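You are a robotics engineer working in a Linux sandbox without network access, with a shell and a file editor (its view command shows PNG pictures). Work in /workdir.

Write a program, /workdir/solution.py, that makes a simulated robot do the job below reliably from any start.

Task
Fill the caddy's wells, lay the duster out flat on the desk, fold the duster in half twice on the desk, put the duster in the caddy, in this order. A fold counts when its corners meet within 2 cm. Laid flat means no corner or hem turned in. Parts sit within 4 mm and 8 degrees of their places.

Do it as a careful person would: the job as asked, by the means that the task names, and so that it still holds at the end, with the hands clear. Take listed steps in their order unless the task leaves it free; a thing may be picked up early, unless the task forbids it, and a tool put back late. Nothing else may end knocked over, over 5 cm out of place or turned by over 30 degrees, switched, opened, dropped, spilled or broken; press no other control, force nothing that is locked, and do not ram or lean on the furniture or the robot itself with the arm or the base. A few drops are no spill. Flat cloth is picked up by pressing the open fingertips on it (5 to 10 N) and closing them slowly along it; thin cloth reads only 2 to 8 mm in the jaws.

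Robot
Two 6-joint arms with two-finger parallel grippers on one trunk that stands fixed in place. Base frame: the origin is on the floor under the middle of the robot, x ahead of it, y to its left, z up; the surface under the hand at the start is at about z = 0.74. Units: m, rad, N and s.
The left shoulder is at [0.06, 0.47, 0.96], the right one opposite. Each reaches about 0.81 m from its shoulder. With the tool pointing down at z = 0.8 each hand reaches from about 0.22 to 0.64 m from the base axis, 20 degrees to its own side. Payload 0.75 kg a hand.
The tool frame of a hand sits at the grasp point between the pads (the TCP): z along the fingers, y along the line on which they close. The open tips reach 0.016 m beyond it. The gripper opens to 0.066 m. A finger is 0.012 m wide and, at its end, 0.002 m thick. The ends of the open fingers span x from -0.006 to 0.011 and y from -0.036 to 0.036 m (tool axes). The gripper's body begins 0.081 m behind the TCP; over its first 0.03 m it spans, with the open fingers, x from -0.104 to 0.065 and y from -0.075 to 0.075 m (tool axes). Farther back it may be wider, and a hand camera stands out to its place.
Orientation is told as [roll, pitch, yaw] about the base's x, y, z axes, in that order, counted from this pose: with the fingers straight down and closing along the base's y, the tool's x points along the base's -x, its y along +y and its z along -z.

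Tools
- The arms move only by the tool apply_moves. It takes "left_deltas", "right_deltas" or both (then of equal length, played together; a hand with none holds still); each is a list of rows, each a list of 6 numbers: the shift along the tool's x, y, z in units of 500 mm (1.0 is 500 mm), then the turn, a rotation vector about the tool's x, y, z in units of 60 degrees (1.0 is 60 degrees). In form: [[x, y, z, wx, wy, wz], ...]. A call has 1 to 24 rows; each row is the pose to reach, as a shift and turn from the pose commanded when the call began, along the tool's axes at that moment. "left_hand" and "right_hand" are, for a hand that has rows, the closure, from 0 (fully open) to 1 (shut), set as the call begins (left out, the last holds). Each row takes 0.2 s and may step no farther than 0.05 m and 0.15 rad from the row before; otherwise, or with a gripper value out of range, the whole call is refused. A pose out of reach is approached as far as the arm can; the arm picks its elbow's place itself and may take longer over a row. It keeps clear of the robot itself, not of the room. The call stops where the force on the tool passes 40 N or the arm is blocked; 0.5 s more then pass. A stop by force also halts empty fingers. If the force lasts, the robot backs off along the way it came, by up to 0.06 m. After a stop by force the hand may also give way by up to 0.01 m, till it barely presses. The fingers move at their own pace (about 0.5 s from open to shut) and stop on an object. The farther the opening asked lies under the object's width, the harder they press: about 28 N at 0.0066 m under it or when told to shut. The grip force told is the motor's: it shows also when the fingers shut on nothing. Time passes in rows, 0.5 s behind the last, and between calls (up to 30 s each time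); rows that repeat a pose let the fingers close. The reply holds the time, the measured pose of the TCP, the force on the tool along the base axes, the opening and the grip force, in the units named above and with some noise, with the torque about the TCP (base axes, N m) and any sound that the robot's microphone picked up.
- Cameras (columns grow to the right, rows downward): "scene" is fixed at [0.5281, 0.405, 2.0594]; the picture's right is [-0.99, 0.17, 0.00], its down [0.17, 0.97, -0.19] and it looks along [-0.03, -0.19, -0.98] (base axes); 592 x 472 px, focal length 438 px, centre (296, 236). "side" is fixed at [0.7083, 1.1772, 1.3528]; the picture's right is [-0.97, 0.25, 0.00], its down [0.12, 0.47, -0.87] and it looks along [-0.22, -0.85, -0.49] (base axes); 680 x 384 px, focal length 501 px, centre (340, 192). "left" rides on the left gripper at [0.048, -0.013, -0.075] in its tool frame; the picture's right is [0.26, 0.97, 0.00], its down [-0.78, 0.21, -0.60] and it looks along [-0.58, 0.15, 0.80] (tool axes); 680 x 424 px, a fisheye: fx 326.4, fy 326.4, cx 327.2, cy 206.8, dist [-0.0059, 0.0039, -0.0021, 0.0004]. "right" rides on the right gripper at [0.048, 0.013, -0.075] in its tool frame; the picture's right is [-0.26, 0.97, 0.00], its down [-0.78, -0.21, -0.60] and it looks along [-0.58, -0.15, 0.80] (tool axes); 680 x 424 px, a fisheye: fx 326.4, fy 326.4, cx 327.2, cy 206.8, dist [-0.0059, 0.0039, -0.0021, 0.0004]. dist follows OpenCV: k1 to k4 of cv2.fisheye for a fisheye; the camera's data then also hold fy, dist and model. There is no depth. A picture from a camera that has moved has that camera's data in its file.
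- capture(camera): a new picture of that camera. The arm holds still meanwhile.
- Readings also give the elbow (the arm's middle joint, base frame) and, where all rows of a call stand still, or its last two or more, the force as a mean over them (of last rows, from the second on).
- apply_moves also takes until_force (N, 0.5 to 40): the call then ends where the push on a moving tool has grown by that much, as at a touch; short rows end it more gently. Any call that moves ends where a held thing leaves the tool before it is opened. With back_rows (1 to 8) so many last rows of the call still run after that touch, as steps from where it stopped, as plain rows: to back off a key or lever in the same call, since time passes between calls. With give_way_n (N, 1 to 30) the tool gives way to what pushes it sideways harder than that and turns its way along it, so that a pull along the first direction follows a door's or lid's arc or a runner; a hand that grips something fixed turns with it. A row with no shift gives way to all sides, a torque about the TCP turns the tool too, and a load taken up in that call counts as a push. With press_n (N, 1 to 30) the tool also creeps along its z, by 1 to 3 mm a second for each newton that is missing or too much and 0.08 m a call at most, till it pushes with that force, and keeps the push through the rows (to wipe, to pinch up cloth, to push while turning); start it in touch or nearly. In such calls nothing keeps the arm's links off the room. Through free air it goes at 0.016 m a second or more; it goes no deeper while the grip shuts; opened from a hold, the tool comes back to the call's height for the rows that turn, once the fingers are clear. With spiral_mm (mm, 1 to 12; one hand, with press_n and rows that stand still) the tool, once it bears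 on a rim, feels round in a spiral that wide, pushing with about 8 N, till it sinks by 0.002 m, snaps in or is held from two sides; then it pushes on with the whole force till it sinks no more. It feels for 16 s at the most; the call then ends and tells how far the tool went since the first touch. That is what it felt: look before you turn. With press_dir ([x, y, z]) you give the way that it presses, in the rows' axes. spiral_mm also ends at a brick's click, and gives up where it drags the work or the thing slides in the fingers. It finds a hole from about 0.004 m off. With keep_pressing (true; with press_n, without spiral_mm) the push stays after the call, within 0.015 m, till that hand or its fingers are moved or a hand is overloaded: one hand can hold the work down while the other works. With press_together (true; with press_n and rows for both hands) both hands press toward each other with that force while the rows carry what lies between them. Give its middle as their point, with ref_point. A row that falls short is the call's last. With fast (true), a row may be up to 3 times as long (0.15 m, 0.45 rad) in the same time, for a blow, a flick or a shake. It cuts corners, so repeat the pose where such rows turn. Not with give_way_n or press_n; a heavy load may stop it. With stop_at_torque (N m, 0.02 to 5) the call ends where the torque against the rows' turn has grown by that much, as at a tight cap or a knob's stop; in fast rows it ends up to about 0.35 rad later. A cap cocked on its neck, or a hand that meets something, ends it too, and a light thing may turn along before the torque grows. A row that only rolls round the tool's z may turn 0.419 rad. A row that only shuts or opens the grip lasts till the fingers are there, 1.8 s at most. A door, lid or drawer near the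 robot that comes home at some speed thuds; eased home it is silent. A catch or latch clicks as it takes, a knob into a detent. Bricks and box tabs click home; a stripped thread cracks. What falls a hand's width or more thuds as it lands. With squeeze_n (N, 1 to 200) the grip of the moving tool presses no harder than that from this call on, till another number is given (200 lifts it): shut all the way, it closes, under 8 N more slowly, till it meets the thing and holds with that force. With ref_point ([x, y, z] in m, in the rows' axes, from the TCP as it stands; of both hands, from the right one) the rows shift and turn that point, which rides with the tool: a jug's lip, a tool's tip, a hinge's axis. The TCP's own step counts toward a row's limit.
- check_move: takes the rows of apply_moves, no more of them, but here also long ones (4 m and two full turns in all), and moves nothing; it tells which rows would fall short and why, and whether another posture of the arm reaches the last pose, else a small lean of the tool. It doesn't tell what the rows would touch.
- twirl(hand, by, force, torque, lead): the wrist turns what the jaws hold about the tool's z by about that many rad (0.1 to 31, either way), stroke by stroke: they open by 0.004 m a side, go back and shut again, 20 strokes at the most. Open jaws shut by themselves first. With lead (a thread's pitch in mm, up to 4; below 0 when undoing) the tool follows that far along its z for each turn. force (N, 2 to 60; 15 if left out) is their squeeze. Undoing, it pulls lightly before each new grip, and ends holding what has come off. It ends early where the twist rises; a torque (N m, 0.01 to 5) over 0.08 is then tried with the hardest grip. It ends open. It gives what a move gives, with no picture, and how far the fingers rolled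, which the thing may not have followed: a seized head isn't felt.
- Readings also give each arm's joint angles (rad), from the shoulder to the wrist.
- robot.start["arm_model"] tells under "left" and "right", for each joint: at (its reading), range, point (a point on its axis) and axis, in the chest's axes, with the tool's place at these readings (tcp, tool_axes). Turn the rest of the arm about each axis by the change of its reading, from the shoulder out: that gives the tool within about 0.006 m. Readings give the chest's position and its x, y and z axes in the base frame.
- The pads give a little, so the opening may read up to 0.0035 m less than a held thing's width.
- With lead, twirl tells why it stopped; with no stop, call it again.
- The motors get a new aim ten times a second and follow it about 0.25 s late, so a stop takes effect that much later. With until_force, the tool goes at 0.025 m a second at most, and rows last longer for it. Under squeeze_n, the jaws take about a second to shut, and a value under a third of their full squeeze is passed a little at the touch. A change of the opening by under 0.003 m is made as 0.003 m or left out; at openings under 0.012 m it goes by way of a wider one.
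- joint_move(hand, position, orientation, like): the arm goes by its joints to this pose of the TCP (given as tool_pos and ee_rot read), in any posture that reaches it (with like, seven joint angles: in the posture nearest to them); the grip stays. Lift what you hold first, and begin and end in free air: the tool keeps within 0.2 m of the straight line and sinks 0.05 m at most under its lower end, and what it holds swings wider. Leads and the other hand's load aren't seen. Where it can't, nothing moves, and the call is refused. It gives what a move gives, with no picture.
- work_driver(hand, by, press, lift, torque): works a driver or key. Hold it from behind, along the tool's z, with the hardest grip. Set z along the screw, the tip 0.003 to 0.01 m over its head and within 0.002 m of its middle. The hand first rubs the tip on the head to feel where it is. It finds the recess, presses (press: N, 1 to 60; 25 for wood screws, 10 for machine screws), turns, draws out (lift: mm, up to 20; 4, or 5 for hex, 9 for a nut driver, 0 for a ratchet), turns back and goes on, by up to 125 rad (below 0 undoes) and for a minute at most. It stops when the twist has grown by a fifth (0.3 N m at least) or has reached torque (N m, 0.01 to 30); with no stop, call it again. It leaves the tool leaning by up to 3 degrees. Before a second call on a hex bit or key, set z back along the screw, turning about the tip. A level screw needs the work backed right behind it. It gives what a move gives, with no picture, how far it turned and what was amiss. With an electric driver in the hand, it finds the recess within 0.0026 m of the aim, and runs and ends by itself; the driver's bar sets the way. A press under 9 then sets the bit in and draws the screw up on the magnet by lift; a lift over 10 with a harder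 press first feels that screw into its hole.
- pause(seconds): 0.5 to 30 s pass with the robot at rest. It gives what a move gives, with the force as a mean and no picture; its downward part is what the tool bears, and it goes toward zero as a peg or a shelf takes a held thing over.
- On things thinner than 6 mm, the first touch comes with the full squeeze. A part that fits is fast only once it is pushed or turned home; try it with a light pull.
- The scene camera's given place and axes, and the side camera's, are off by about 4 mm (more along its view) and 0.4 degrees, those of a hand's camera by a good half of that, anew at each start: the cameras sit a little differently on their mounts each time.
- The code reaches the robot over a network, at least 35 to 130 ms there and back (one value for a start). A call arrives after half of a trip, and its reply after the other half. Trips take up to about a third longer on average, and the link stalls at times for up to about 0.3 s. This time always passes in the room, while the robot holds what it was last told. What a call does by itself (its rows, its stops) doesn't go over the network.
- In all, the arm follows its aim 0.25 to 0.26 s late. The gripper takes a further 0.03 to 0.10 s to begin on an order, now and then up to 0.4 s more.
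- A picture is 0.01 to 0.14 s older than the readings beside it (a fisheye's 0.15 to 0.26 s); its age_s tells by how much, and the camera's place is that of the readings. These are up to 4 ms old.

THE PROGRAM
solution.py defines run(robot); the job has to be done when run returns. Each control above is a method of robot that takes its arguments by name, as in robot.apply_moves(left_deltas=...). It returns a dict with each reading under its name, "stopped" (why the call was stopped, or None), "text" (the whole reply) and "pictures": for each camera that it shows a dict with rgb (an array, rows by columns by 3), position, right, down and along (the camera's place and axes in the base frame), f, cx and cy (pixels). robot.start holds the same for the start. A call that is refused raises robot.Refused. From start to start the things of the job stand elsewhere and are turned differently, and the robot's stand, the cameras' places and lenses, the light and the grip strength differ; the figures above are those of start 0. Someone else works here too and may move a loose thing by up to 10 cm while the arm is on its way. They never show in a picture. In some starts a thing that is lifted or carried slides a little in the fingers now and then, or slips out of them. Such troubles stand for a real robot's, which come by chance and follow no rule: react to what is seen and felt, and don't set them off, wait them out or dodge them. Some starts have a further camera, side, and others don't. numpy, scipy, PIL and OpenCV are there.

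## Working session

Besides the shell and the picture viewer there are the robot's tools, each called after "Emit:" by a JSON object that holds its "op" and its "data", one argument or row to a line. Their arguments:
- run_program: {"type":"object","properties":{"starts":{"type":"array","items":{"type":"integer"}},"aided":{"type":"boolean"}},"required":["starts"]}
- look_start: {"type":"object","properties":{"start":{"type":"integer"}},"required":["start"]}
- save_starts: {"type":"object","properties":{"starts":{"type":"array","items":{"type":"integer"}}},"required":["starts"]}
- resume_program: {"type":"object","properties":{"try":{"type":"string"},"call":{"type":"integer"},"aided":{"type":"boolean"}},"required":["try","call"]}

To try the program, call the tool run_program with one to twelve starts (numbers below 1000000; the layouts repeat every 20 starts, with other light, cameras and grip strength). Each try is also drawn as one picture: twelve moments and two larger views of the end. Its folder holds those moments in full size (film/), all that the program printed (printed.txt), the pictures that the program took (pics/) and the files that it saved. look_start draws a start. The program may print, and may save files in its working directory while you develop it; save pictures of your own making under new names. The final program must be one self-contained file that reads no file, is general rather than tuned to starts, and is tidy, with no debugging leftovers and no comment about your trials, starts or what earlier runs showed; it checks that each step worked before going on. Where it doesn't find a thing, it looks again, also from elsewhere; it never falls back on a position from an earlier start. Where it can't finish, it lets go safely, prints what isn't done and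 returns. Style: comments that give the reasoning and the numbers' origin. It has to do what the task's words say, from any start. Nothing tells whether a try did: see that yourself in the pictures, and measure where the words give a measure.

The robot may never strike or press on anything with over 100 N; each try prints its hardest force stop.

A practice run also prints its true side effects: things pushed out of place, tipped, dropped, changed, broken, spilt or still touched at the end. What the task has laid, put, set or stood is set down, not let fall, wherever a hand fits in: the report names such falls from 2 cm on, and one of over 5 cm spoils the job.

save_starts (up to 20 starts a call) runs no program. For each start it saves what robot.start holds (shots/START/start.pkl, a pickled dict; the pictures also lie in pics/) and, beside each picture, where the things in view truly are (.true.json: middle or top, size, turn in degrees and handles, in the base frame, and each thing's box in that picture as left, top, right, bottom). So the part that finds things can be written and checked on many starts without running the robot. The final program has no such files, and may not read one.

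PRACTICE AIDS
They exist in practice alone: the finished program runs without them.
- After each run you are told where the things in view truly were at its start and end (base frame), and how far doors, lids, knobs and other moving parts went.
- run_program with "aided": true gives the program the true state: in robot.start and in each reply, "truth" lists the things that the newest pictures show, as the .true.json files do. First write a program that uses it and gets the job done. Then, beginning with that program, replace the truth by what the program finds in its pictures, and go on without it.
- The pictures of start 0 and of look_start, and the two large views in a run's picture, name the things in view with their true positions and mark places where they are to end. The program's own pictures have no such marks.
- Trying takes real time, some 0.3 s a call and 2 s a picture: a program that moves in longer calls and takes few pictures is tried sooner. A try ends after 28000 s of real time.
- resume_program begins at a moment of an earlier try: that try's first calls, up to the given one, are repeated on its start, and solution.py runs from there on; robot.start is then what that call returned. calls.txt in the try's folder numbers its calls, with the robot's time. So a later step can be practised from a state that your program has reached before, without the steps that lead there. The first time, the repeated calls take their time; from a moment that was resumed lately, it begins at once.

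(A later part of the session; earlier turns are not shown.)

```bash
cd /workdir; wc -l src/*.py; cat src/78_fold.py
```

```text
     8 src/00_head.py
   101 src/10_geometry.py
   243 src/20_arms.py
   190 src/30_camera.py
    50 src/35_solids.py
   195 src/40_survey.py
   176 src/45_outline.py
   199 src/47_things.py
   138 src/50_worker.py
   230 src/60_caddy.py
   305 src/65_fill.py
   217 src/70_pinch.py
   207 src/75_duster.py
   285 src/78_fold.py
    35 src/90_job.py
  2579 total
# ---------------------------------------------------------------------------------------------
# Folding and stowing the duster. Its corners are counted from the near right one, anticlockwise.
# ---------------------------------------------------------------------------------------------
BITE = 0.019                                # so short a piece of hem stands up in the jaws, and isn't doubled
END_BITE = 0.026                            # still takes both layers where one ends 13 mm short
SPINE_BITE = 0.045                          # reaches the inner layers, which lie 20 mm inside the spine
FROM_CORNER = 0.04                          # a pinch this near the corners leads them, and can't slip off
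FOLD_LEAN = 0.3
STAGGER = 0.009                             # the first fold's top half is laid so far to the left
MEET = 0.019                                # the task's 2 cm, less the doubt of the measure


def leaning(way, angle):
    """The swing that leans a hand's body toward a way, so that its fingers trail."""
    return left_of(way) * angle


def marks_at(corners):
    return corners + 0.01 * unit(corners.mean(0) - corners)


class Folder(Spreader):
    spine = None                            # the way that the second fold's crease faces
    creased = False                         # whether an earlier attempt has begun to fold it
    folds = 0                               # how many attempts have
    gap = 0.0                               # between the corners, as last measured

    def slip_out(self, arms, way, angle):
        """Open a little, and draw the leaning fingers off the cloth along their length."""
        self.body.grip({arm: min(arm.width + 0.02, FULL_OPENING) for arm in arms})
        keys = {arm: [key_of(arm.pose) * [1, 1, 1, 1, part, part] + [*(way * (0.04 * np.sin(angle) + 0.01)), up, 0, 0, 0]
                      for up, part in ((0.03, 1), (0.08, 0.5))] for arm in arms}
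        self.body.follow(self.cloth_ways(keys, {arm: arm.pose for arm in arms}, 0.02)
                         or {arm: line(arm.pose, arm.over(arm.pose, 0.85)) for arm in arms})

    def plan_first_fold(self, corners):
        """Pinches at both ends of the near hem, or None."""
        along, pinches = unit(corners[3] - corners[0]), []
        for arm, k in ((self.right, 0), (self.left, 3)):
            way = Pinch.at_edge(corners[k] - 0.018 * arm.side * along, -left_of(along), BITE, 1, marks_at(corners)[k])
            pinches.append(self.plan_beside(arm, [(0, way)], corners[k], corners[3 - k])[1])
        return pinches if all(pinches) else None

    def find_corner(self, arm, guess, reach):
        """Where a hand's camera sees the near corner on its own side, or None."""
        def drawn(plan):
            return np.clip(((plan.xy - guess) * [1, -arm.side]).min(-1) / 0.001, -1, 1)

        shift = self.look_closely(arm, guess + [0.007, -0.007 * arm.side], reach=reach, drawn=drawn)
        return None if shift is None else guess + shift

    def fold_once(self, *pinches):
        """The far hem is beyond the hands' reach. So the duster is hung up by the near one, half of
        it is laid on the desk going outward, and the hands come back to meet the corners that lie
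        there. Tells whether they did.

        The second fold's outer layer has a longer way round, and ends 21 mm behind the inner one.
        Laying the top half a little to the left shares that gap out between both ends.
        """
        if not self.take(*pinches):
            return False
        arms, way, lean = self.body.arms, np.array([-1.0, 0.0]), 0.6
        corners = {arm: np.array([self.near_x + 0.035, self.flat_y + arm.side * DUSTER_SIDE / 2]) for arm in arms}

        def keys(*marks):
            return {arm: [[*(corners[arm] + [out, STAGGER * part - 0.019 * arm.side]), height, -arm.side * np.pi / 2,
                           *leaning(way, part * lean)] for out, height, part in marks] for arm in arms}

        lift = keys((0.11, 0.2, 0), (0.09, 0.3, 0), (0.02, 0.335, 0), (-0.04, 0.33, 0))
        for arm in arms:
            lift[arm].insert(0, key_of(arm.pose) + [0.02, 0, 0.06, 0, 0, 0])
        held = self.lead(lift, 0.035, rest=3)
        held = held and self.lead(keys(
            (0.02, 0.27, 0), (0.16, 0.17, 0), (0.22, 0.15, 0), (0.17, 0.135, 0), (0.11, 0.1, 0.5)), rest=2)
        for reach, marks in ((0.045, [(0.07, 0.08, 0.7)]), (0.015, [(BITE + 0.018, 0.05, 1), (BITE - 0.011, 0.022, 1),
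                                                                    (BITE - 0.011, 0.012, 1)])):
            for arm in arms if held else ():
                seen = self.find_corner(arm, corners[arm], reach)
                corners[arm] = corners[arm] if seen is None else seen
            held = held and self.lead(keys(*marks), 0.015, rest=2)
        self.slip_out(arms, way, lean) if held else self.give_up(arms)
        return held

    def plan_second_fold(self, corners):
        """The left hand takes the right end near the corners that are to meet the left ones.
        Gives the Pinch, the keys of its way and the corner that is to be met, or None."""
        arm, marks = self.left, marks_at(corners)
        edge, goal = (corners[k] + FROM_CORNER * unit(corners[k ^ 1] - corners[k]) for k in (0, 3))
        way, ahead = unit(goal - edge), unit(edge - corners[0])
        end = goal - way * (END_BITE - 0.0125) + 0.0035 * ahead
        _, pinch = self.plan_pinch(arm, [(0, Pinch.at_edge(edge, left_of(ahead), END_BITE, 2, marks[0]))], ahead)
        if pinch is None:
            return None
        # The arc stays inside the circle about the crease, so the lower half isn't pulled along.
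        keys = np.array(
            [[*(pinch.middle + gone * way), height, pinch.yaw, 0, 0]
             for gone, height in ((0.008, 0.039), (0.05, 0.099), (0.125, 0.124))]
            + [[*(end - to_go * way), height, pinch.yaw, *leaning(way, part * FOLD_LEAN)] for to_go, height, part in (
                (0.07, 0.099, 0.6), (0.025, 0.059, 1), (0, 0.031, 1), (0, 0.019, 1), (-0.036, 0.049, 1))])
        ways = self.cloth_ways({arm: keys}, {arm: pinch.hand(0)}, 0.02)
        if ways and clearance(hand_points(0.03), ways[arm], self.obstacles()) > 0.006:
            return pinch, keys[:-1], marks[3]
        return None

    def fold_again(self, pinch, keys, mark):
        """Tells whether one half was laid over the other."""
        arm, way = pinch.arm, unit(keys[-1, :2] - keys[0, :2])
        if not self.take(pinch):
            return False
        if self.lead({arm: keys[:4] + [*pinch.shift, 0, 0, 0, 0]}, rest=2):
            seen = self.look_closely(arm, mark, pinch.shift - 0.002 * way, 0.03)
            if self.lead({arm: keys[4:] + [*(pinch.shift if seen is None else seen), 0, 0, 0, 0]}, 0.015):
                self.slip_out([arm], way, FOLD_LEAN)
                self.spine = -way
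                return True
        self.give_up([arm])
        return False

    def by_spine(self, corners):
        """The folded duster's corners, counted from the first one at its spine."""
        outward = -left_of(unit(np.roll(corners, -1, 0) - corners).T).T
        first = np.argmax(outward @ self.spine)
        self.spine = outward[first]
        return np.roll(corners, -first, 0)

    def swivel(self, corners, goal, way):
        """Turn the folded duster under two fingertips till its spine faces a way, and take its
        middle as far toward a goal as that hand reaches. Tells whether it did."""
        middle, by, best = corners.mean(0), wrap(heading(way) - heading(self.spine)), (np.inf, None)
        for arm, part, spin, quarter in itertools.product(
                self.body.arms, (1, 0.7, 0.4, 0), (by, by - np.sign(by) * 2 * np.pi), range(4)):
            ends = np.array([middle, middle + part * (goal - middle)])
            yaws = heading(self.spine) + quarter * np.pi / 2 + np.array([0, spin])
            cost = abs(spin) + 20 * norm(ends[1] - goal)
            if cost < best[0] and norm(ends - arm.shoulder[:2]).max() < EASY_REACH:
                hands = [hand_at(np.r_[place, 0.0045, yaw, 0, 0])
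                         for *place, yaw in np.linspace(*np.c_[ends, yaws], int(abs(spin) / 0.12) + 8)]
                hands = [shifted(hands[0], UP * up) for up in np.linspace(0.06, 0, 7)] + hands + [shifted(hands[-1], UP * 0.06)]
                if arm.reaches(*hands) and clearance(hand_points(0.05), hands, self.obstacles()) > 0.008:
                    best = cost, (arm, hands)
        if best[1] is None:
            return False
        arm, hands = best[1]
        self.body.grip({arm: 0.05})
        self.travel(arm, hands[0])
        self.body.follow({arm: hands[1:]})
        self.spine = way
        return True

    def plan_stow(self, corners):
        """Hung up, the layers would spread apart. So the right hand takes all four at the spine, and
        draws them over the tray's end wall like a sledge. Gives the Pinch and the keys, or None.

        The hand leans back over the pile. That leaves the upper layers slack, so that they ride on
        the lowest one, and aren't pulled ahead of it where the pile bends over the wall. It lets go
        at the height that the spine's loop has when it lies; any lower, it would pull them again.
        """
        (tray,), (way,) = tray_lines(self.survey.caddy[None])
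        arm, edge, best = self.right, (corners[0] + corners[1]) / 2, (np.inf, None)
        for mark in marks_at(corners)[:2]:
            cost, pinch = self.plan_pinch(arm, [(0, Pinch.at_edge(edge, -self.spine, SPINE_BITE, 4, mark))], mark - edge)
            for lean in (0.8, 0.65, 0.5, 0.25) if pinch else ():
                start, end = key_of(pinch.hand(0)), (pinch.inner - corners.mean(0)) @ self.spine
                yaw = start[3] + wrap(heading(way) - heading(self.spine))
                keys = [start + [0, 0, 0.03, 0, *leaning(-way, 0.45 * lean + pinch.roll)]] + [
                    [*(tray + along * way), height, yaw, *leaning(-way, lean)]
                    for along, height in ((-0.17, 0.075), (end - 0.04, 0.075), (end - 0.028, 0.044))]
                ways = self.cloth_ways({arm: keys}, {arm: pinch.hand(0)}, 0.02)
                if ways and abs(wrap(key_of(ways[arm][-1])[3] - yaw)) < 0.2:
                    room = clearance(hand_points(0.035), ways[arm], self.obstacles())
                    total = cost + max(0.02 - room, 0) * 40 - 5 * lean
                    if room > 0.006 and total < best[0]:
                        best = total, (pinch, keys)
        return best[1]

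    def stow(self, pinch, keys):
        """Tells whether the duster was let down in the tray."""
        if not self.take(pinch):
            return False
        keys[0][:2] += pinch.shift
        if self.lead({pinch.arm: keys}, 0.015):
            self.let_go([pinch.arm])
            return True
        self.give_up([pinch.arm])
        return False

    def see_folded(self, layers):
        """The duster's corners, if its outline is a half or a quarter of the flat one's. Corners
        that miss each other make it longer by half as much or more."""
        self.see_duster(layers)
        corners, half = self.rectangle_seen(0.03), DUSTER_SIDE / 2
        if corners is not None and np.all(
                np.abs(sides_of(corners) - [half, half * 4 / layers] * 2) < (0.018 if layers == 2 else 0.025)):
            return corners
        return None

    def corners_meet(self, arm, inward, layers, floor=DESK_Z):
        """Look straight down on the corner from which this way leads into the pile. After many
        attempts a near miss has to do."""
        corner = self.cloth.points[np.argmin(self.cloth.points @ inward)] + 0.004 * inward
        point = np.r_[corner, floor + layers * LAYER]
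        views = (self.gaze(arm, point + UP * height, point + [*(0.028 * inward), 0], yaw)
                 for height in (0.185, 0.22, 0.26) for yaw in (0, 0.7, -0.7, 1.4, -1.4))
        for view in views:
            if arm.reaches(view) and clearance(hand_points(FULL_OPENING), [view], self.obstacles()) > 0.02:
                self.body.grip({arm: FULL_OPENING})
                self.travel(arm, view)
                shot = self.survey.shoot(arm)
                shot.hide(self.others())
                self.gap = corner_gap(shot, corner, inward, floor, layers)
                return self.gap < MEET + 0.002 * max(self.folds - 6, 0)
        return True

    def second_fold(self):
        """The duster is first slid to where the left hand reaches both ends with ease. Tells
        whether the fold was made."""
        place = np.array([self.near_x + 0.035 + DUSTER_SIDE / 4, 0.23])
        for _ in range(6):
            corners = self.see_folded(2)
            if corners is None:
                return False
            steps = self.plan_second_fold(corners) if norm(self.cloth.middle - place) < 0.045 else None
            if steps is None:
                if not self.slide(place, 2):
                    return False
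            elif not all(self.corners_meet(self.left, unit(unit(corners[[k - 1, k - 3]] - corners[k]).sum(0)), 2)
                         for k in (3, 0)):
                return False
            elif self.fold_again(*steps):
                return self.see_folded(4) is not None and self.corners_meet(self.left, self.diagonal, 4)
        return False

    @property
    def diagonal(self):
        """The way from the four corners into the pile."""
        return unit(self.spine + left_of(self.spine))

    def bring_to_tray(self):
        """Line the folded duster up before the tray, spine first, and draw it in. Tells whether it did."""
        run_up = RUN_UP
        for _ in range(10):
            corners = self.see_folded(4)
            if corners is None:
                return False
            if self.make_room():
                continue
            corners = self.by_spine(corners)
            (tray,), (way,) = tray_lines(self.survey.caddy[None])
            askew = self.spine @ way < np.cos(0.25)
            if askew and self.swivel(corners, tray - run_up * way, way):
                continue
            if not askew and norm(tray - run_up * way - corners.mean(0)) < 0.03:
                steps = self.plan_stow(corners)
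                if steps:
                    if self.stow(*steps):
                        self.spine = way
                        return True
                    continue
                run_up += 0.03              # the hand has no room so near the caddy
            if not self.slide(np.array([0.42, 0.1]) if askew else tray - run_up * way, 4):
                return False
        return False

    def lies_stowed(self):
        """Whether the duster is in the tray, no larger than its neat pile can look there, and
        with its corners still together."""
        self.see_duster(4)
        return (self.lies_in_tray() and max(cv2.minAreaRect(self.cloth.points.astype(np.float32))[1]) < 0.195
                and self.corners_meet(self.right, self.diagonal, 4, DESK_Z + CADDY_FLOOR))

    def do_duster(self):
        if self.creased:
            self.see_duster(2)
            self.shake_out() if self.cloth.area < 0.7 * DUSTER_SIDE ** 2 else self.spread_more()
            self.creased = False
        pinches = self.spread(self.plan_first_fold)
        self.creased, self.folds = True, self.folds + 1
        if not (self.fold_once(*pinches) and self.second_fold()):
            raise Trouble("the duster's corners don't meet")
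        if not (self.bring_to_tray() and self.lies_stowed()):
            raise Trouble("the duster doesn't lie neatly in the tray")
        if self.gap > 0.02:
            print(f"Not done in full: the duster's corners are {self.gap * 100:.1f} cm apart.")
```

```bash
cd /workdir; cat src/45_outline.py; cat dev/whole.py
```

```text
# ---------------------------------------------------------------------------------------------
# The duster's outline
# ---------------------------------------------------------------------------------------------
DUSTER_SIDE = 0.313                         # measured on the cloth lying flat
LAYER = 0.0045                              # how much each layer adds to a pile of it


def left_of(direction):
    return np.array([-direction[1], direction[0]])


def cloth_map(shot, plan, z):
    """Seen from above: 1 on cloth, -1 beside it, 0 where the picture doesn't tell.

    From above, nothing else has patches as yellow as 0.45, though the cloth's ridges may be as
    pale as 0.33; a pixel that is half desk has about 0.24. A hand's flat view pales it to 0.26.
    """
    if shot.arm:
        cloth = np.clip((shot.yellow - 0.19) / 0.07, -1, 1)
    else:
        core = cv2.dilate((shot.yellow > 0.45).astype(np.uint8), disc(4))
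        cloth = np.clip((shot.yellow * core - 0.24) / 0.1, -1, 1)
    return plan.view(shot, np.where(shot.hidden, 0, cloth).astype(np.float32), z)


def border_of(plan, mask):
    """Points a cell apart round a patch, anticlockwise, so that the patch lies to their left."""
    border = max(cv2.findContours(np.uint8(mask), cv2.RETR_EXTERNAL, cv2.CHAIN_APPROX_NONE)[0], key=len)
    points = sum(np.roll(plan.place(border[:, 0]), k, 0) for k in (-1, 0, 1)) / 3
    if cv2.contourArea(points.astype(np.float32), True) < 0:
        points = points[::-1]
    points = np.vstack([points, points[:1]])
    way = np.r_[0, np.cumsum(norm(np.diff(points, axis=0)))]
    return np.c_[tuple(np.interp(np.arange(0, way[-1], plan.cell), way, c) for c in points.T)]


def left_turns(points, span, least):
    """The indices at which a border turns left most sharply, from so many points before to as many after."""
    back, ahead = (unit(np.roll(points, k, 0) - points) for k in (span, -span))
    bend = np.pi - np.arctan2((left_of(ahead.T).T * back).sum(1), (ahead * back).sum(1)) % (2 * np.pi)
    most = np.max([np.roll(bend, k) for k in range(-span, span + 1)], axis=0)
    peaks = np.flatnonzero((bend == most) & (bend > least))
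    return peaks[np.diff(peaks, prepend=-99) > span]


class Tip:
    """A place where the outline juts out, as it does at a corner of the cloth."""

    def __init__(self, outline, index):
        self.index, self.xy = index, outline.points[index]
        near, far = (outline.points[(index + np.array([k, -k])) % len(outline.points)] - self.xy
                     for k in (12, 26))     # the outline has a point every 2 mm
        self.inward = unit(unit(near).sum(0))
        self.angle, wide = (np.arccos(unit(arms[0]) @ unit(arms[1])) for arms in (near, far))
        around = outline.inside & (norm(outline.plan.xy - self.xy) < 0.05)
        shade = outline.light[around]
        # A free corner is square, near its tip and farther in, and no pleat shades it.
        self.flaw = (abs(self.angle - np.pi / 2) + abs(wide - np.pi / 2)
                     + (3 * shade.std() / shade.mean() if len(shade) > 20 else 1))


class Outline:
    """The duster as the scene camera shows it."""

    def __init__(self, shot, z=DESK_Z + LAYER):
        self.shot, self.z = shot, z
        self.plan = Plan((0.1, -0.75), (1.0, 0.95), 0.002)
        mask = (cloth_map(shot, self.plan, z) > 0).astype(np.uint8)
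        mask = cv2.morphologyEx(mask, cv2.MORPH_CLOSE, disc(3))     # over gleams on its ridges
        patches = blobs(mask, 0.005 / self.plan.cell ** 2)
        self.found = bool(patches)
        if not patches:
            return
        mask = patches[0].astype(np.uint8)
        self.inside = cv2.erode(mask, disc(3)) > 0
        self.light = self.plan.view(shot, shot.light, z)
        self.middle, self.area = self.plan.xy[mask > 0].mean(0), mask.sum() * self.plan.cell ** 2
        self.points = border_of(self.plan, mask)
        self.tips = [Tip(self, k) for k in left_turns(self.points, 10, 0.8)]

    def bulge(self, a, b):
        """How far the outline from one tip on to another swerves outward and inward."""
        count = (b.index - a.index) % len(self.points)
        across = (np.roll(self.points, -a.index, 0)[:count + 1] - a.xy) @ left_of(unit(b.xy - a.xy))
        return -across.min(), across.max()

    def quadrangle(self):
        """The corners (anticlockwise) of four lines fitted to the outline, and for each how far
        the cloth falls short of it."""
        corners = cv2.boxPoints(cv2.minAreaRect(self.points.astype(np.float32)))
        corners = corners[np.argsort([heading(corner - self.middle) for corner in corners])]
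        for _ in range(2):
            lines = []
            for a, b in zip(corners, np.roll(corners, -1, 0)):
                along = (self.points - a) @ (b - a) / norm(b - a) ** 2
                across = (self.points - a) @ left_of(unit(b - a))
                side = self.points[(np.abs(along - 0.5) < 0.4) & (np.abs(across) < 0.035)]
                if len(side) < 15:
                    return None, None
                fit = cv2.fitLine(side.astype(np.float32), cv2.DIST_HUBER, 0.002, 0.01, 0.01).ravel()
                lines.append(np.r_[left_of(fit), left_of(fit) @ fit[2:]])
            corners = np.array([np.linalg.lstsq(pair[:, :2], pair[:, 2], rcond=None)[0]
                                for pair in np.stack([np.roll(lines, 1, 0), lines], 1)])
        return corners, norm(self.points[:, None] - corners).min(0)

    def drawn(self, plan):
        return cloth_map(self.shot, plan, self.z)


def shift_seen(shot, desk, drawn, z, place, guess, reach):
    """How far off a hand's picture shows the piece of a drawn outline around a place, or None if
    it shows nothing like it within reach of the guess."""
    cells, spare = 35, int(reach / 0.001)
    here, there = (Plan(middle - half * 0.001, middle + (half + 0.5) * 0.001, 0.001)
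                   for middle, half in ((place, cells), (place + guess, cells + spare)))
    pattern = np.float32(drawn(here) * disc(cells))
    seen = cloth_map(shot, there, z) * (desk_margin(desk, there.xy) > 0)    # wood is yellow too
    told = cv2.matchTemplate(np.abs(seen), np.abs(pattern), cv2.TM_CCORR)
    match = cv2.matchTemplate(seen, pattern, cv2.TM_CCORR) / np.maximum(told, 0.25 * pattern.size)
    shifts = there.xy[cells:-cells, cells:-cells] - place
    # Along a straight hem all shifts fit alike; the one nearest to the guess is taken.
    best = np.unravel_index((match - 0.024 * (norm(shifts - guess) / reach) ** 2).argmax(), match.shape)
    return shifts[best] if match[best] > 0.72 else None


def hem_shares(light):
    """For each cell, the share of a hem that runs from it toward higher columns, and that falls
    off in light toward lower rows. It is followed for 14 mm, up to 24 degrees askew."""
    soft = cv2.GaussianBlur(light, (0, 0), 1.5, sigmaY=0.5)
    fall = np.roll(soft, -2, 0) - np.roll(soft, 2, 0)
    steep = (fall > 0.05) & (fall >= np.maximum(np.roll(fall, 1, 0), np.roll(fall, -1, 0)))     # the nap has 0.03
    steep, shares = cv2.dilate(np.float32(steep), np.ones((3, 1))), []
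    for angle in np.linspace(-0.42, 0.42, 15):
        ends = (np.round(30 + cells * toward(angle)).astype(int).tolist() for cells in (3, 28))
        kernel = cv2.line(np.zeros((61, 61), np.float32), *ends, 1)
        shares.append(cv2.filter2D(steep, -1, kernel / kernel.sum(), borderType=cv2.BORDER_CONSTANT))
    return np.max(shares, 0)


def corner_gap(shot, corner, inward, floor, layers):
    """How far apart the layers' corners lie, by a hand's picture from above a corner of the pile.
    It is infinite if the top layer doesn't lie flat there.

    Each layer shades the one below it. The top corner is where two such hems meet with nothing but
    even light inside them; the others show as tips of the outline.
    """
    plan = Plan((-0.04, -0.04), (0.06, 0.06), 0.0005)       # along the pile's two sides
    axes, top_z = np.array([toward(heading(inward) + side * np.pi / 4) for side in (-1, 1)]), floor + layers * 0.0055
    pixels = shot.project(np.dstack([corner + plan.xy @ axes, np.full(plan.xy.shape[:2], top_z)]))
    shown = sample(shot.hidden, pixels, 1, nearest=True) == 0
    cloth = np.clip((sample(np.float32(shot.yellow), pixels) - 0.15) / 0.2, 0, 1) * shown
    patches = blobs(cloth > 0.5, 0.0004 / plan.cell ** 2)
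    if not patches:
        return np.inf
    light = np.log(sample(np.float32(shot.colour.sum(2)), pixels) + 0.05) + 2 * cloth
    score = np.minimum(hem_shares(light), hem_shares(light.T).T) * cv2.dilate(np.uint8(patches[0]), disc(2))

    def uneven(spot):
        off = plan.xy - spot
        wedge = shown & (np.abs(norm(off) - 0.024) < 0.021) & (off.min(-1) > 0.42 * off.max(-1))
        return light[wedge].std() if wedge.sum() > 1000 else np.inf

    top = min((plan.xy[spot].mean(0) for spot in blobs(score >= 0.8 * score.max())), key=uneven)
    points = border_of(plan, patches[0])
    tips = [tip for tip in points[left_turns(points, 5, 0.55)] if tip.max() < 0.035 and tip.min() < 0.015]
    if layers == 4 and tips:                # the first fold leaves a corner about 1 cm in, where it may be hidden
        near = points[np.abs(points[:, 1] - min(tip[1] for tip in tips) - 0.008) < 0.001]
        tips.append(near[near[:, 0].argmin()])
    places = [corner + top @ axes] + [
        shot.on_plane(shot.project(np.r_[corner + tip @ axes, top_z]), floor + 0.008)[:2]
        for tip in tips if norm(tip - top) > 0.003]
    DBG.update(u=uneven(top), light=light, score=score, plan=plan, top=top, tips=tips)
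    return norm(np.array(places)[:, None] - places).max() if uneven(top) < (0.08 if layers == 4 else 0.3) else np.inf
DBG = {}


def mm(*vs): return ' '.join('(%s)' % ','.join('%d' % round(x * 1000) for x in v) for v in vs)
def K(): return np.array(LOG.T['duster']['own_corners'])
def cad(T=None): t = (T or LOG.T)['caddy']; return np.array([*t['centre'][:2], np.radians(t['yaw'])])
def dd(v): return '(%d,%d,%d)' % (v[0] * 1000, v[1] * 1000, np.degrees(wrap(v[2])))
class Job(Job):
    notes = []; cams = (); I = [0, 1, 2, 3]
    def note(self, *a): self.notes.append(' '.join(map(str, a)))
    def tell(self, *a): say(*a, *self.notes); self.notes.clear()
    def calibrate(self): super().calibrate()
    def see_held(self, *a):
        r = super().see_held(*a); self.looks = getattr(self, 'looks', 0) + 1
        if r is None: self.note('unseen')
        return r
    def move_thing(self, thing, plan, to_well):
        self.looks = 0; super().move_thing(thing, plan, to_well); t = LOG.T[thing.name]
        self.note('%s%s%d/%d' % (thing.name[:3], '' if to_well else '>desk', np.degrees(np.arccos(-plan[1][2, 2])), self.looks) + ('' if thing.in_well or not to_well else ' NOT@%d ' % len(LOG.log) + mm(carry(inverse(on_desk(cad())), t['centre']) - [*WELLS[thing.name][0], .005 + thing.size[2] / 2]) + ' tilt %d' % t['tilt']))
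    def hunt(self, thing): self.note('HUNT', thing.name[:3]); return super().hunt(thing)
    def slide_caddy(self, goal, *a):
        self.note('[caddy' + dd(goal - self.survey.caddy)); ok = super().slide_caddy(goal, *a); self.note(dd(goal - self.survey.caddy) + ']'); return ok
    def stroke(self, goal): self.note('s'); super().stroke(goal)
    def fill_wells(self):
        try: super().fill_wells()
        finally: self.tell('FILL')
    def take(self, *ps):
        ok = super().take(*ps); self.note(('' if ok else 'MISS@%d ' % len(LOG.log)) + '/'.join('%.0f' % (p.arm.width * 1000) for p in ps)); return ok
    def look_closely(self, *a, **k):
        r = super().look_closely(*a, **k)
        if r is None: self.note('blind@%d' % len(LOG.log))
        return r
    def give_up(self, arms): self.note('GIVEUP@%d' % len(LOG.log), [round(a.width * 1000, 1) for a in arms]); super().give_up(arms)
    def pull_corner(self, h): self.note('drag' if h < .1 else 'TOSS'); return super().pull_corner(h)
    def slide(self, goal, n): self.note('slide'); return super().slide(goal, n)
    def lift_and_lay(self, *a): self.note('far' if a[2] else 'near'); super().lift_and_lay(*a); self.note('I' if self.turn_over else 'O')
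    def spread_more(self): self.note('|%.2f' % LOG.T['duster']['lies_open'] + ('a%.3f' % (self.cloth.area / DUSTER_SIDE ** 2) if LOG.T['duster']['lies_open'] > .97 else '')); super().spread_more()
    def spread(self, plan):
        try: r = super().spread(plan); self.note('|%.2f a%.3f' % (LOG.T['duster']['lies_open'], self.cloth.area / DUSTER_SIDE ** 2)); return r
        finally: self.tell('FLAT')
    def sides(self):
        c = self.rectangle_seen(.03); return None if c is None else mm(sides_of(c))
    def snap(self):
        if 'side' in LOG.start['pictures']: LOG.capture(camera='side')
    def find_corner(self, arm, guess, reach):
        r = super().find_corner(arm, guess, reach)
        return r
    def fold_once(self, *a):
        self.stage = 1; k = K(); n = [norm(k[:, :2] - x).argmin() for x in self.rectangle_seen()]; self.I = [n[2], n[3], n[0], n[1]]   # L1 L2 L3 L4
        return super().fold_once(*a)
    def pairs(self):
        k = K()[self.I, :2]; s = self.spine if self.spine is not None else np.array([0, -1.]); r = (k - k.mean(0)) @ np.array([left_of(s), s]).T
        return 'max %d ' % round(1000 * norm(k[:, None] - k).max()) + mm(*r)
    def see_folded(self, layers):
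        r = super().see_folded(layers); k = K()[self.I]
        text = ['F%d' % (layers // 2), mm((k[1] - k[0])[:2], (k[2] - k[3])[:2]) if layers == 2 else self.pairs()]
        if r is None: self.tell(*text, 'BAD', self.sides())
        elif self.stage == layers: self.note(text[1] if layers == 2 else '<%s>' % text[1].split()[1])
        else: self.tell(*text)
        self.stage = layers
        return r
    def corners_meet(self, arm, inward, layers, *a):
        n = len(LOG.log); ok = super().corners_meet(arm, inward, layers, *a); k = K()[:, :2]
        if layers == 2: k = k[np.argsort(k @ inward)[:2]]
        self.note('G%d:%.0f/%.0fu%.0f%s' % (len(LOG.log) - 1, norm(k[:, None] - k).max() * 1000, self.gap * 1000, DBG['u'] * 100, '' if ok else 'X') if len(LOG.log) > n else 'NOVIEW'); return ok
    def swivel(self, *a): self.note('swivel'); return super().swivel(*a)
    def stow(self, *a):
        self.note('L%.2f' % norm(np.array(a[1][1][4:])), self.pairs()); ok = super().stow(*a); self.see_duster(4); self.note(self.pairs())
        self.note('STOW', ok, self.lies_in_tray(), mm(carry(inverse(on_desk(cad())), LOG.T['duster']['centre'])[:2] - TRAY_MIDDLE), 'top %d' % (LOG.T['duster']['top_z'] * 1000 - 740)); return ok
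    def attempt(self, step, times):
        def told():
            try: step()
            except Exception as e:
                self.tell('EXC', repr(e), [] if isinstance(e, Trouble) else [(f.name, f.lineno) for f in traceback.extract_tb(e.__traceback__)][1:]); raise
        return super().attempt(told, times)
    def put_caddy_back(self):
        try: super().put_caddy_back()
        finally: self.overview(); self.tell('END', dd(cad() - cad(LOG.start_truth)), self.pairs())
```

```bash
cd /workdir; for d in runs/042_*; do echo "== $d"; grep -E '^(\[?[0-9.]+\]? )?.*(F1|F2|END|EXC)' $d/printed.txt | cut -c1-420; done | head -c 24000
```

```text
== runs/042_start380
397   464s F1 (12,8) (1,8) 6/6
430   510s F2 max 15 (-6,5) (6,-4) (2,-7) (-2,6) slide (12,9) (1,9) G409:15/14u2 G414:9/8u2 4
471   575s EXC Trouble("the duster doesn't lie neatly in the tray") [] G434:15/17u3 <15> swivel <16> slide <18> L0.80 max 18 (-5,2) (8,-4) (3,-7) (-6,9) 11 max 21 (-1,6) (9,-4) (2,-9) (-10,6) STOW True True (12,5) top 44 G471:21/19u3X
630   828s F1 (12,11) (1,9) 6/6
663   874s F2 max 17 (-6,4) (6,-5) (3,-8) (-3,8) slide (12,11) (1,9) G642:16/16u2 G647:9/8u3 4
667   879s EXC Trouble("the duster's corners don't meet") [] G667:17/19u2X
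824  1133s F1 (5,3) (-4,9) 5/2
859  1181s F2 max 13 (-2,1) (3,-2) (-3,-5) (2,7) slide (5,3) (-4,9) G836:6/5u2 G841:10/9u3 7
931  1273s END (-1,-8,0) max 9 (2,3) (2,-4) (-5,-3) (1,4) G863:13/13u2 <13> swivel <13> slide <13> L0.80 max 13 (-1,0) (4,-3) (-2,-5) (-1,8) 10 max 10 (0,4) (4,-3) (-3,-5) (-1,3) STOW True True (24,2) top 42 G900:10/14u3 [caddy(162,88,33) s (0,3,0)]
== runs/042_start381
251   300s F1 (11,8) (-2,10) 8/7
285   346s F2 max 15 (-5,5) (7,-4) (0,-7) (-3,6) slide (11,8) (-2,10) G263:14/13u2 G268:10/11u2 5
319   400s EXC Trouble("the duster doesn't lie neatly in the tray") [] G289:15/16u3 <15> slide <15> L0.80 max 15 (-5,4) (7,-4) (0,-7) (-2,7) 11 max 17 (-2,8) (8,-5) (0,-9) (-6,5) STOW True True (-18,-3) top 44 G319:17/infu18X
498   680s F1 (15,6) (-2,10) 8/7
532   726s F2 max 21 (-3,2) (12,-4) (-4,-4) (-5,7) slide (16,7) (-3,10) G510:17/16u3 G515:10/10u2 8
597   808s END (5,-4,0) max 25 (9,4) (2,-14) (-8,0) (-3,10) G536:21/15u3 <21> slide <23> L0.80 max 23 (-3,1) (12,-5) (-3,-5) (-7,8) 10 max 26 (2,10) (13,-6) (-4,-7) (-11,3) STOW True True (-18,-3) top 40 G567:26/14u2 [caddy(0,95,59) s (-4,4,0)]
== runs/042_start382
299   348s F1 (9,5) (-1,7) 6/6
332   392s F2 max 15 (-4,3) (5,-4) (0,-7) (-1,8) slide (9,6) (-2,7) G311:11/10u2 G316:7/8u2 6
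367   448s EXC Trouble("the duster doesn't lie neatly in the tray") [] G336:15/16u3 <15> slide <16> L0.80 max 16 (-4,2) (5,-4) (0,-7) (-1,9) 11 max 23 (-1,0) (8,-4) (1,-9) (-9,12) STOW True True (-13,-4) top 45 G367:23/24u3X
506   663s F1 (0,11) (-16,13) 3/6
523   686s EXC Trouble("the duster's corners don't meet") [] slide (0,11) (-16,14) G518:11/0u2 G523:21/21u3X
632   857s F1 (6,2) (-3,7) 5/3
666   903s F2 max 12 (-4,0) (2,-4) (-1,-3) (2,8) slide (6,2) (-3,7) G644:6/5u2 G649:8/7u3 7
733   988s END (-3,1,0) max 15 (-2,-3) (8,1) (1,-2) (-7,4) G670:12/15u3 <12> slide <13> L0.80 max 13 (-3,-2) (3,-4) (-1,-3) (1,9) 12 max 16 (-4,1) (2,-8) (-1,-2) (3,8) STOW True True (-13,-8) top 36 G701:16/19u6 [caddy(101,163,-69) s (4,-2,0)]
== runs/042_start383
409   510s F1 (-6,8) (-10,9) 4/4
444   557s F2 max 19 (2,3) (-3,-5) (-1,-9) (2,10) slide (-6,8) (-10,9) G421:10/0u2 G426:13/13u3 5
448   562s EXC Trouble("the duster's corners don't meet") [] G448:19/20u2X
536   701s F1 (9,10) (-6,13) 3/6
570   747s F2 max 19 (-6,10) (5,-4) (-3,-9) (4,3) slide (9,9) (-6,13) G548:13/13u3 G553:14/14u3 5
651   844s END (-4,0,2) max 14 (-3,-3) (1,9) (3,-5) (-1,-1) G574:19/19u3 <19> slide <19> L0.80 max 19 (-6,9) (6,-6) (-4,-8) (4,4) 14 max 14 (-2,4) (8,-4) (-6,-1) (-1,2) STOW True True (17,6) top 42 G606:14/9u4 [caddy(0,-2,-100) s (2,-1,-1)]
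== runs/042_start384
263   325s F1 (7,7) (-18,13) 3/3
280   350s EXC Trouble("the duster's corners don't meet") [] slide (6,8) (-19,12) G275:10/8u2 G280:22/22u3X
409   570s F1 (-4,-2) (-1,5) 3/3
443   617s F2 max 19 (-2,-1) (-7,0) (3,-9) (6,10) slide (-4,-2) (-1,6) G421:4/0u2 G426:6/5u2 5
447   622s EXC Trouble("the duster's corners don't meet") [] G447:19/infu15X
628   900s F1 (14,8) (-3,6) 3/5
662   948s F2 max 25 (-2,0) (12,-5) (-3,-5) (-8,10) slide (14,8) (-3,6) G640:16/17u2 G645:7/6u2 4
737  1051s END (-3,-1,0) max 26 (-7,2) (11,10) (5,-5) (-9,-7) G666:25/18u3 <25> slide <24> slide <25> L0.80 max 25 (-3,0) (12,-6) (-2,-5) (-7,10) 10 max 25 (1,7) (11,-9) (-4,-6) (-8,8) STOW True True (18,4) top 41 G705:25/16u4 [caddy(60,0,-69) s (0,0,0)]
== runs/042_start385
266   315s F1 (14,12) (-12,12) 3/6
300   360s F2 max 16 (-8,5) (6,-5) (-2,-6) (4,7) slide (13,12) (-12,12) G278:18/17u2 G283:17/17u2 5
375   457s END (3,-3,0) max 16 (2,7) (2,-9) (-7,-4) (4,6) G304:16/15u3 <16> slide <17> slide <18> L0.80 max 18 (-7,3) (6,-7) (-2,-7) (3,10) 13 max 16 (-4,7) (6,-6) (-2,-8) (-1,7) STOW True True (-8,2) top 47 G342:16/19u3 [caddy(0,173,49) s (-2,3,0)]
== runs/042_start386
246   298s F1 (14,9) (-5,14) 4/7
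281   346s F2 max 17 (-8,5) (6,-5) (0,-6) (2,6) slide (14,9) (-5,15) G258:17/17u2 G263:16/15u2 7
324   416s EXC Trouble("the duster doesn't lie neatly in the tray") [] G285:17/15u2 <17> swivel <17> slide <17> L0.80 max 17 (-7,4) (7,-6) (1,-7) (-1,8) 9 max 18 (-5,8) (6,-4) (1,-9) (-2,4) STOW True True (-20,-3) top 45 G324:18/22u3X
443   606s F1 (-3,4) (-20,13) 3/3
460   631s EXC Trouble("the duster's corners don't meet") [] slide (-3,4) (-21,14) G455:5/0u2 G460:25/26u3X
577   818s F1 (13,9) (-4,12) 6/2
611   866s F2 max 17 (-4,5) (7,-6) (-1,-7) (-2,9) slide (13,9) (-4,12) G589:16/15u2 G594:13/12u2 7
615   871s EXC Trouble("the duster's corners don't meet") [] G615:17/20u2X
737  1071s F1 (1,14) (-26,18) 2/8
754  1095s EXC Trouble("the duster's corners don't meet") [] slide (1,14) (-25,18) G749:14/0u2 G754:31/31u2X
872  1280s F1 (4,3) (-3,9) 6/3
905  1327s F2 max 13 (-1,1) (4,-3) (-1,-6) (-2,7) slide (3,3) (-3,9) G884:4/5u2 G889:9/9u2 7
970  1421s END (1,-6,2) max 12 (2,4) (3,-4) (-4,-6) (-1,6) G909:13/17u2 <13> swivel <14> slide <16> L0.80 max 16 (0,0) (5,-4) (-1,-6) (-4,10) 10 max 12 (0,4) (5,-2) (-1,-7) (-4,5) STOW True True (-16,0) top 39 G946:12/16u3 [caddy(60,91,27) s (-2,4,-1)]
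== runs/042_start387
272   322s F1 (13,1) (2,8) 6/3
308   369s F2 max 19 (-4,1) (9,0) (2,-9) (-7,8) slide (12,2) (2,8) G284:12/13u2 G289:8/7u2 4
312   374s EXC Trouble("the duster's corners don't meet") [] G312:19/20u3X
426   546s F1 (5,7) (-8,11) 3/3
461   593s F2 max 13 (-2,6) (3,-2) (-2,-7) (0,3) slide (5,7) (-8,10) G438:9/9u2 G443:13/13u3 5
535   684s END (0,-2,0) max 21 (8,6) (1,-6) (-9,-6) (-1,5) G465:13/13u3 <13> swivel <13> slide <14> L0.80 max 14 (-2,5) (5,-3) (1,-8) (-4,6) 10 max 20 (-1,10) (5,-1) (1,-10) (-5,2) STOW True True (20,-5) top 42 G503:20/15u5 [caddy(197,116,60) s (-2,0,0)]
== runs/042_start388
299   343s F1 (15,7) (5,11) 4/6
332   388s F2 max 18 (-9,5) (5,-3) (4,-8) (0,6) slide (15,8) (6,12) G311:17/16u2 G316:13/11u4 6
373   451s EXC Trouble("the duster doesn't lie neatly in the tray") [] G336:18/18u3 <18> swivel <18> slide <18> L0.80 max 18 (-9,3) (6,-4) (5,-8) (-3,8) 11 max 21 (-7,2) (6,0) (7,-9) (-7,7) STOW True True (21,8) top 47 G373:21/21u5X
528   686s F1 (-2,8) (-8,7) 3/3
562   733s F2 max 17 (2,2) (0,-5) (-4,-7) (2,9) slide (-2,8) (-8,9) G540:8/0u2 G545:12/11u3 4
566   738s EXC Trouble("the duster's corners don't meet") [] G566:17/infu8X
779  1085s F1 (6,6) (-8,6) 2/3
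813  1131s F2 max 17 (-5,4) (-1,-2) (-1,-9) (6,7) slide (6,6) (-7,6) G791:8/8u2 G796:9/9u3 4
855  1197s EXC Trouble("the duster doesn't lie neatly in the tray") [] G817:17/18u2 <17> swivel <18> slide <19> L0.80 max 19 (-4,3) (1,-2) (1,-10) (3,9) 10 max 17 (-4,6) (1,1) (1,-10) (1,4) STOW True True (26,2) top 41 G855:17/21u3X
992  1416s F1 (5,6) (-4,11) 3/3
1026  1463s F2 max 16 (-8,3) (-2,-5) (3,-6) (7,8) slide (5,5) (-4,11) G1004:7/7u2 G1009:12/12u3 8
1111  1564s END (1,-3,0) max 14 (6,2) (-2,2) (-8,0) (5,-4) G1030:16/15u3 <16> swivel <17> slide <17> L0.80 max 17 (-7,1) (-1,-5) (4,-6) (5,10) 12 max 14 (-5,4) (0,-2) (4,-7) (2,6) STOW True True (6,-2) top 41 G1067:14/16u6 [caddy(117,218,120) s (0,4,0)]
== runs/042_start389
344   450s F1 (9,5) (-4,7) 7/6
379   501s F2 max 16 (-2,2) (8,-3) (-2,-6) (-3,8) slide (10,4) (-3,8) G356:11/11u2 G361:9/8u3 4
446   596s END (2,-6,1) max 19 (3,3) (4,-9) (-7,-4) (0,10) G383:16/17u2 <16> swivel <16> slide <17> L0.80 max 17 (-2,1) (8,-3) (-2,-7) (-4,9) 14 max 20 (0,4) (9,-4) (-1,-7) (-8,7) STOW True True (23,5) top 48 G420:20/17u3 [caddy(130,72,48) s (-1,4,0)]
== runs/042_start390
332   416s F1 (6,5) (-3,10) 3/7
367   464s F2 max 15 (-5,1) (1,-4) (0,-6) (4,9) slide (6,5) (-4,10) G344:8/8u2 G349:11/9u3 6
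442   556s END (5,-2,-2) max 17 (-2,-4) (3,3) (8,1) (-9,-1) G371:15/16u3 <15> slide <16> L0.80 max 16 (-5,1) (1,-5) (1,-6) (3,10) 10 max 17 (-5,1) (4,-2) (3,-8) (-3,9) STOW True True (17,-2) top 42 G402:17/18u3 [caddy(179,64,-70) s (-6,0,2)]
== runs/042_start391
249   288s F1 (3,3) (-4,8) 5/7
283   334s F2 max 13 (-3,1) (0,-1) (0,-6) (3,7) slide (3,3) (-4,7) G261:4/5u2 G266:8/9u3 5
324   399s EXC Trouble("the duster doesn't lie neatly in the tray") [] G287:13/14u2 <13> swivel <13> slide <15> L0.80 max 15 (-3,1) (1,-2) (2,-7) (0,8) 9 max 23 (1,2) (3,1) (4,-11) (-8,8) STOW True True (-21,-5) top 41 G324:23/24u4X
685   968s F1 (7,6) (-20,15) 3/3
702   991s EXC Trouble("the duster's corners don't meet") [] slide (7,6) (-20,15) G697:9/9u2 G702:25/23u3X
812  1167s F1 (10,4) (-1,6) 6/5
845  1212s F2 max 17 (-4,2) (4,-2) (1,-8) (-1,9) slide (9,4) (-1,6) G824:10/9u2 G829:6/5u2 4
887  1278s EXC Trouble("the duster doesn't lie neatly in the tray") [] G849:17/18u3 <17> swivel <19> slide <21> L0.80 max 21 (-3,1) (5,-3) (3,-8) (-5,11) 13 max 21 (-3,6) (5,-4) (1,-11) (-3,9) STOW True True (-26,-2) top 44 G887:21/24u3X
1072  1568s F1 (4,2) (-7,9) 4/4
1105  1613s F2 max 16 (-5,1) (-1,-2) (1,-7) (5,9) slide (4,1) (-7,10) G1084:4/0u2 G1089:12/12u2 4
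1146  1678s EXC Trouble("the duster doesn't lie neatly in the tray") [] G1109:16/16u7 <16> swivel <16> slide <18> L0.80 max 18 (-5,1) (0,-3) (2,-8) (3,10) 11 max 17 (-5,5) (0,-1) (2,-10) (3,6) STOW True True (-25,-10) top 61 G1146:17/20u2X
1269  1873s F1 (9,4) (2,9) 6/7
1302  1918s F2 max 20 (-1,0) (8,-4) (0,-7) (-7,10) slide (9,5) (2,8) G1281:10/10u2 G1286:8/7u2 6
1306  1923s EXC Trouble("the duster's corners don't meet") [] G1306:20/19u3X
1541  2285s F1 (13,7) (-9,16) 3/7
1574  2330s F2 max 17 (-8,5) (6,-5) (2,-7) (1,6) slide (13,7) (-10,16) G1553:15/14u2 G1558:19/18u2 4
1578  2335s EXC Trouble("the duster's corners don't meet") [] G1578:17/infu8X
1799  2680s F1 (6,7) (-4,10) 3/3
1833  2726s F2 max 20 (-6,9) (0,-1) (2,-9) (4,2) slide (6,7) (-4,9) G1811:9/9u2 G1816:10/9u2 5
1909  2822s END (2,-4,0) max 18 (7,7) (-3,-3) (-9,-3) (5,-1) G1837:20/20u3 <20> swivel <17> slide <16> L0.80 max 16 (-4,7) (2,-3) (1,-8) (0,5) 13 max 19 (-5,9) (1,-3) (1,-9) (2,4) STOW True True (-25,-3) top 46 G1875:19/20u5 [caddy(19,59,80) s (-3,3,0)]
```

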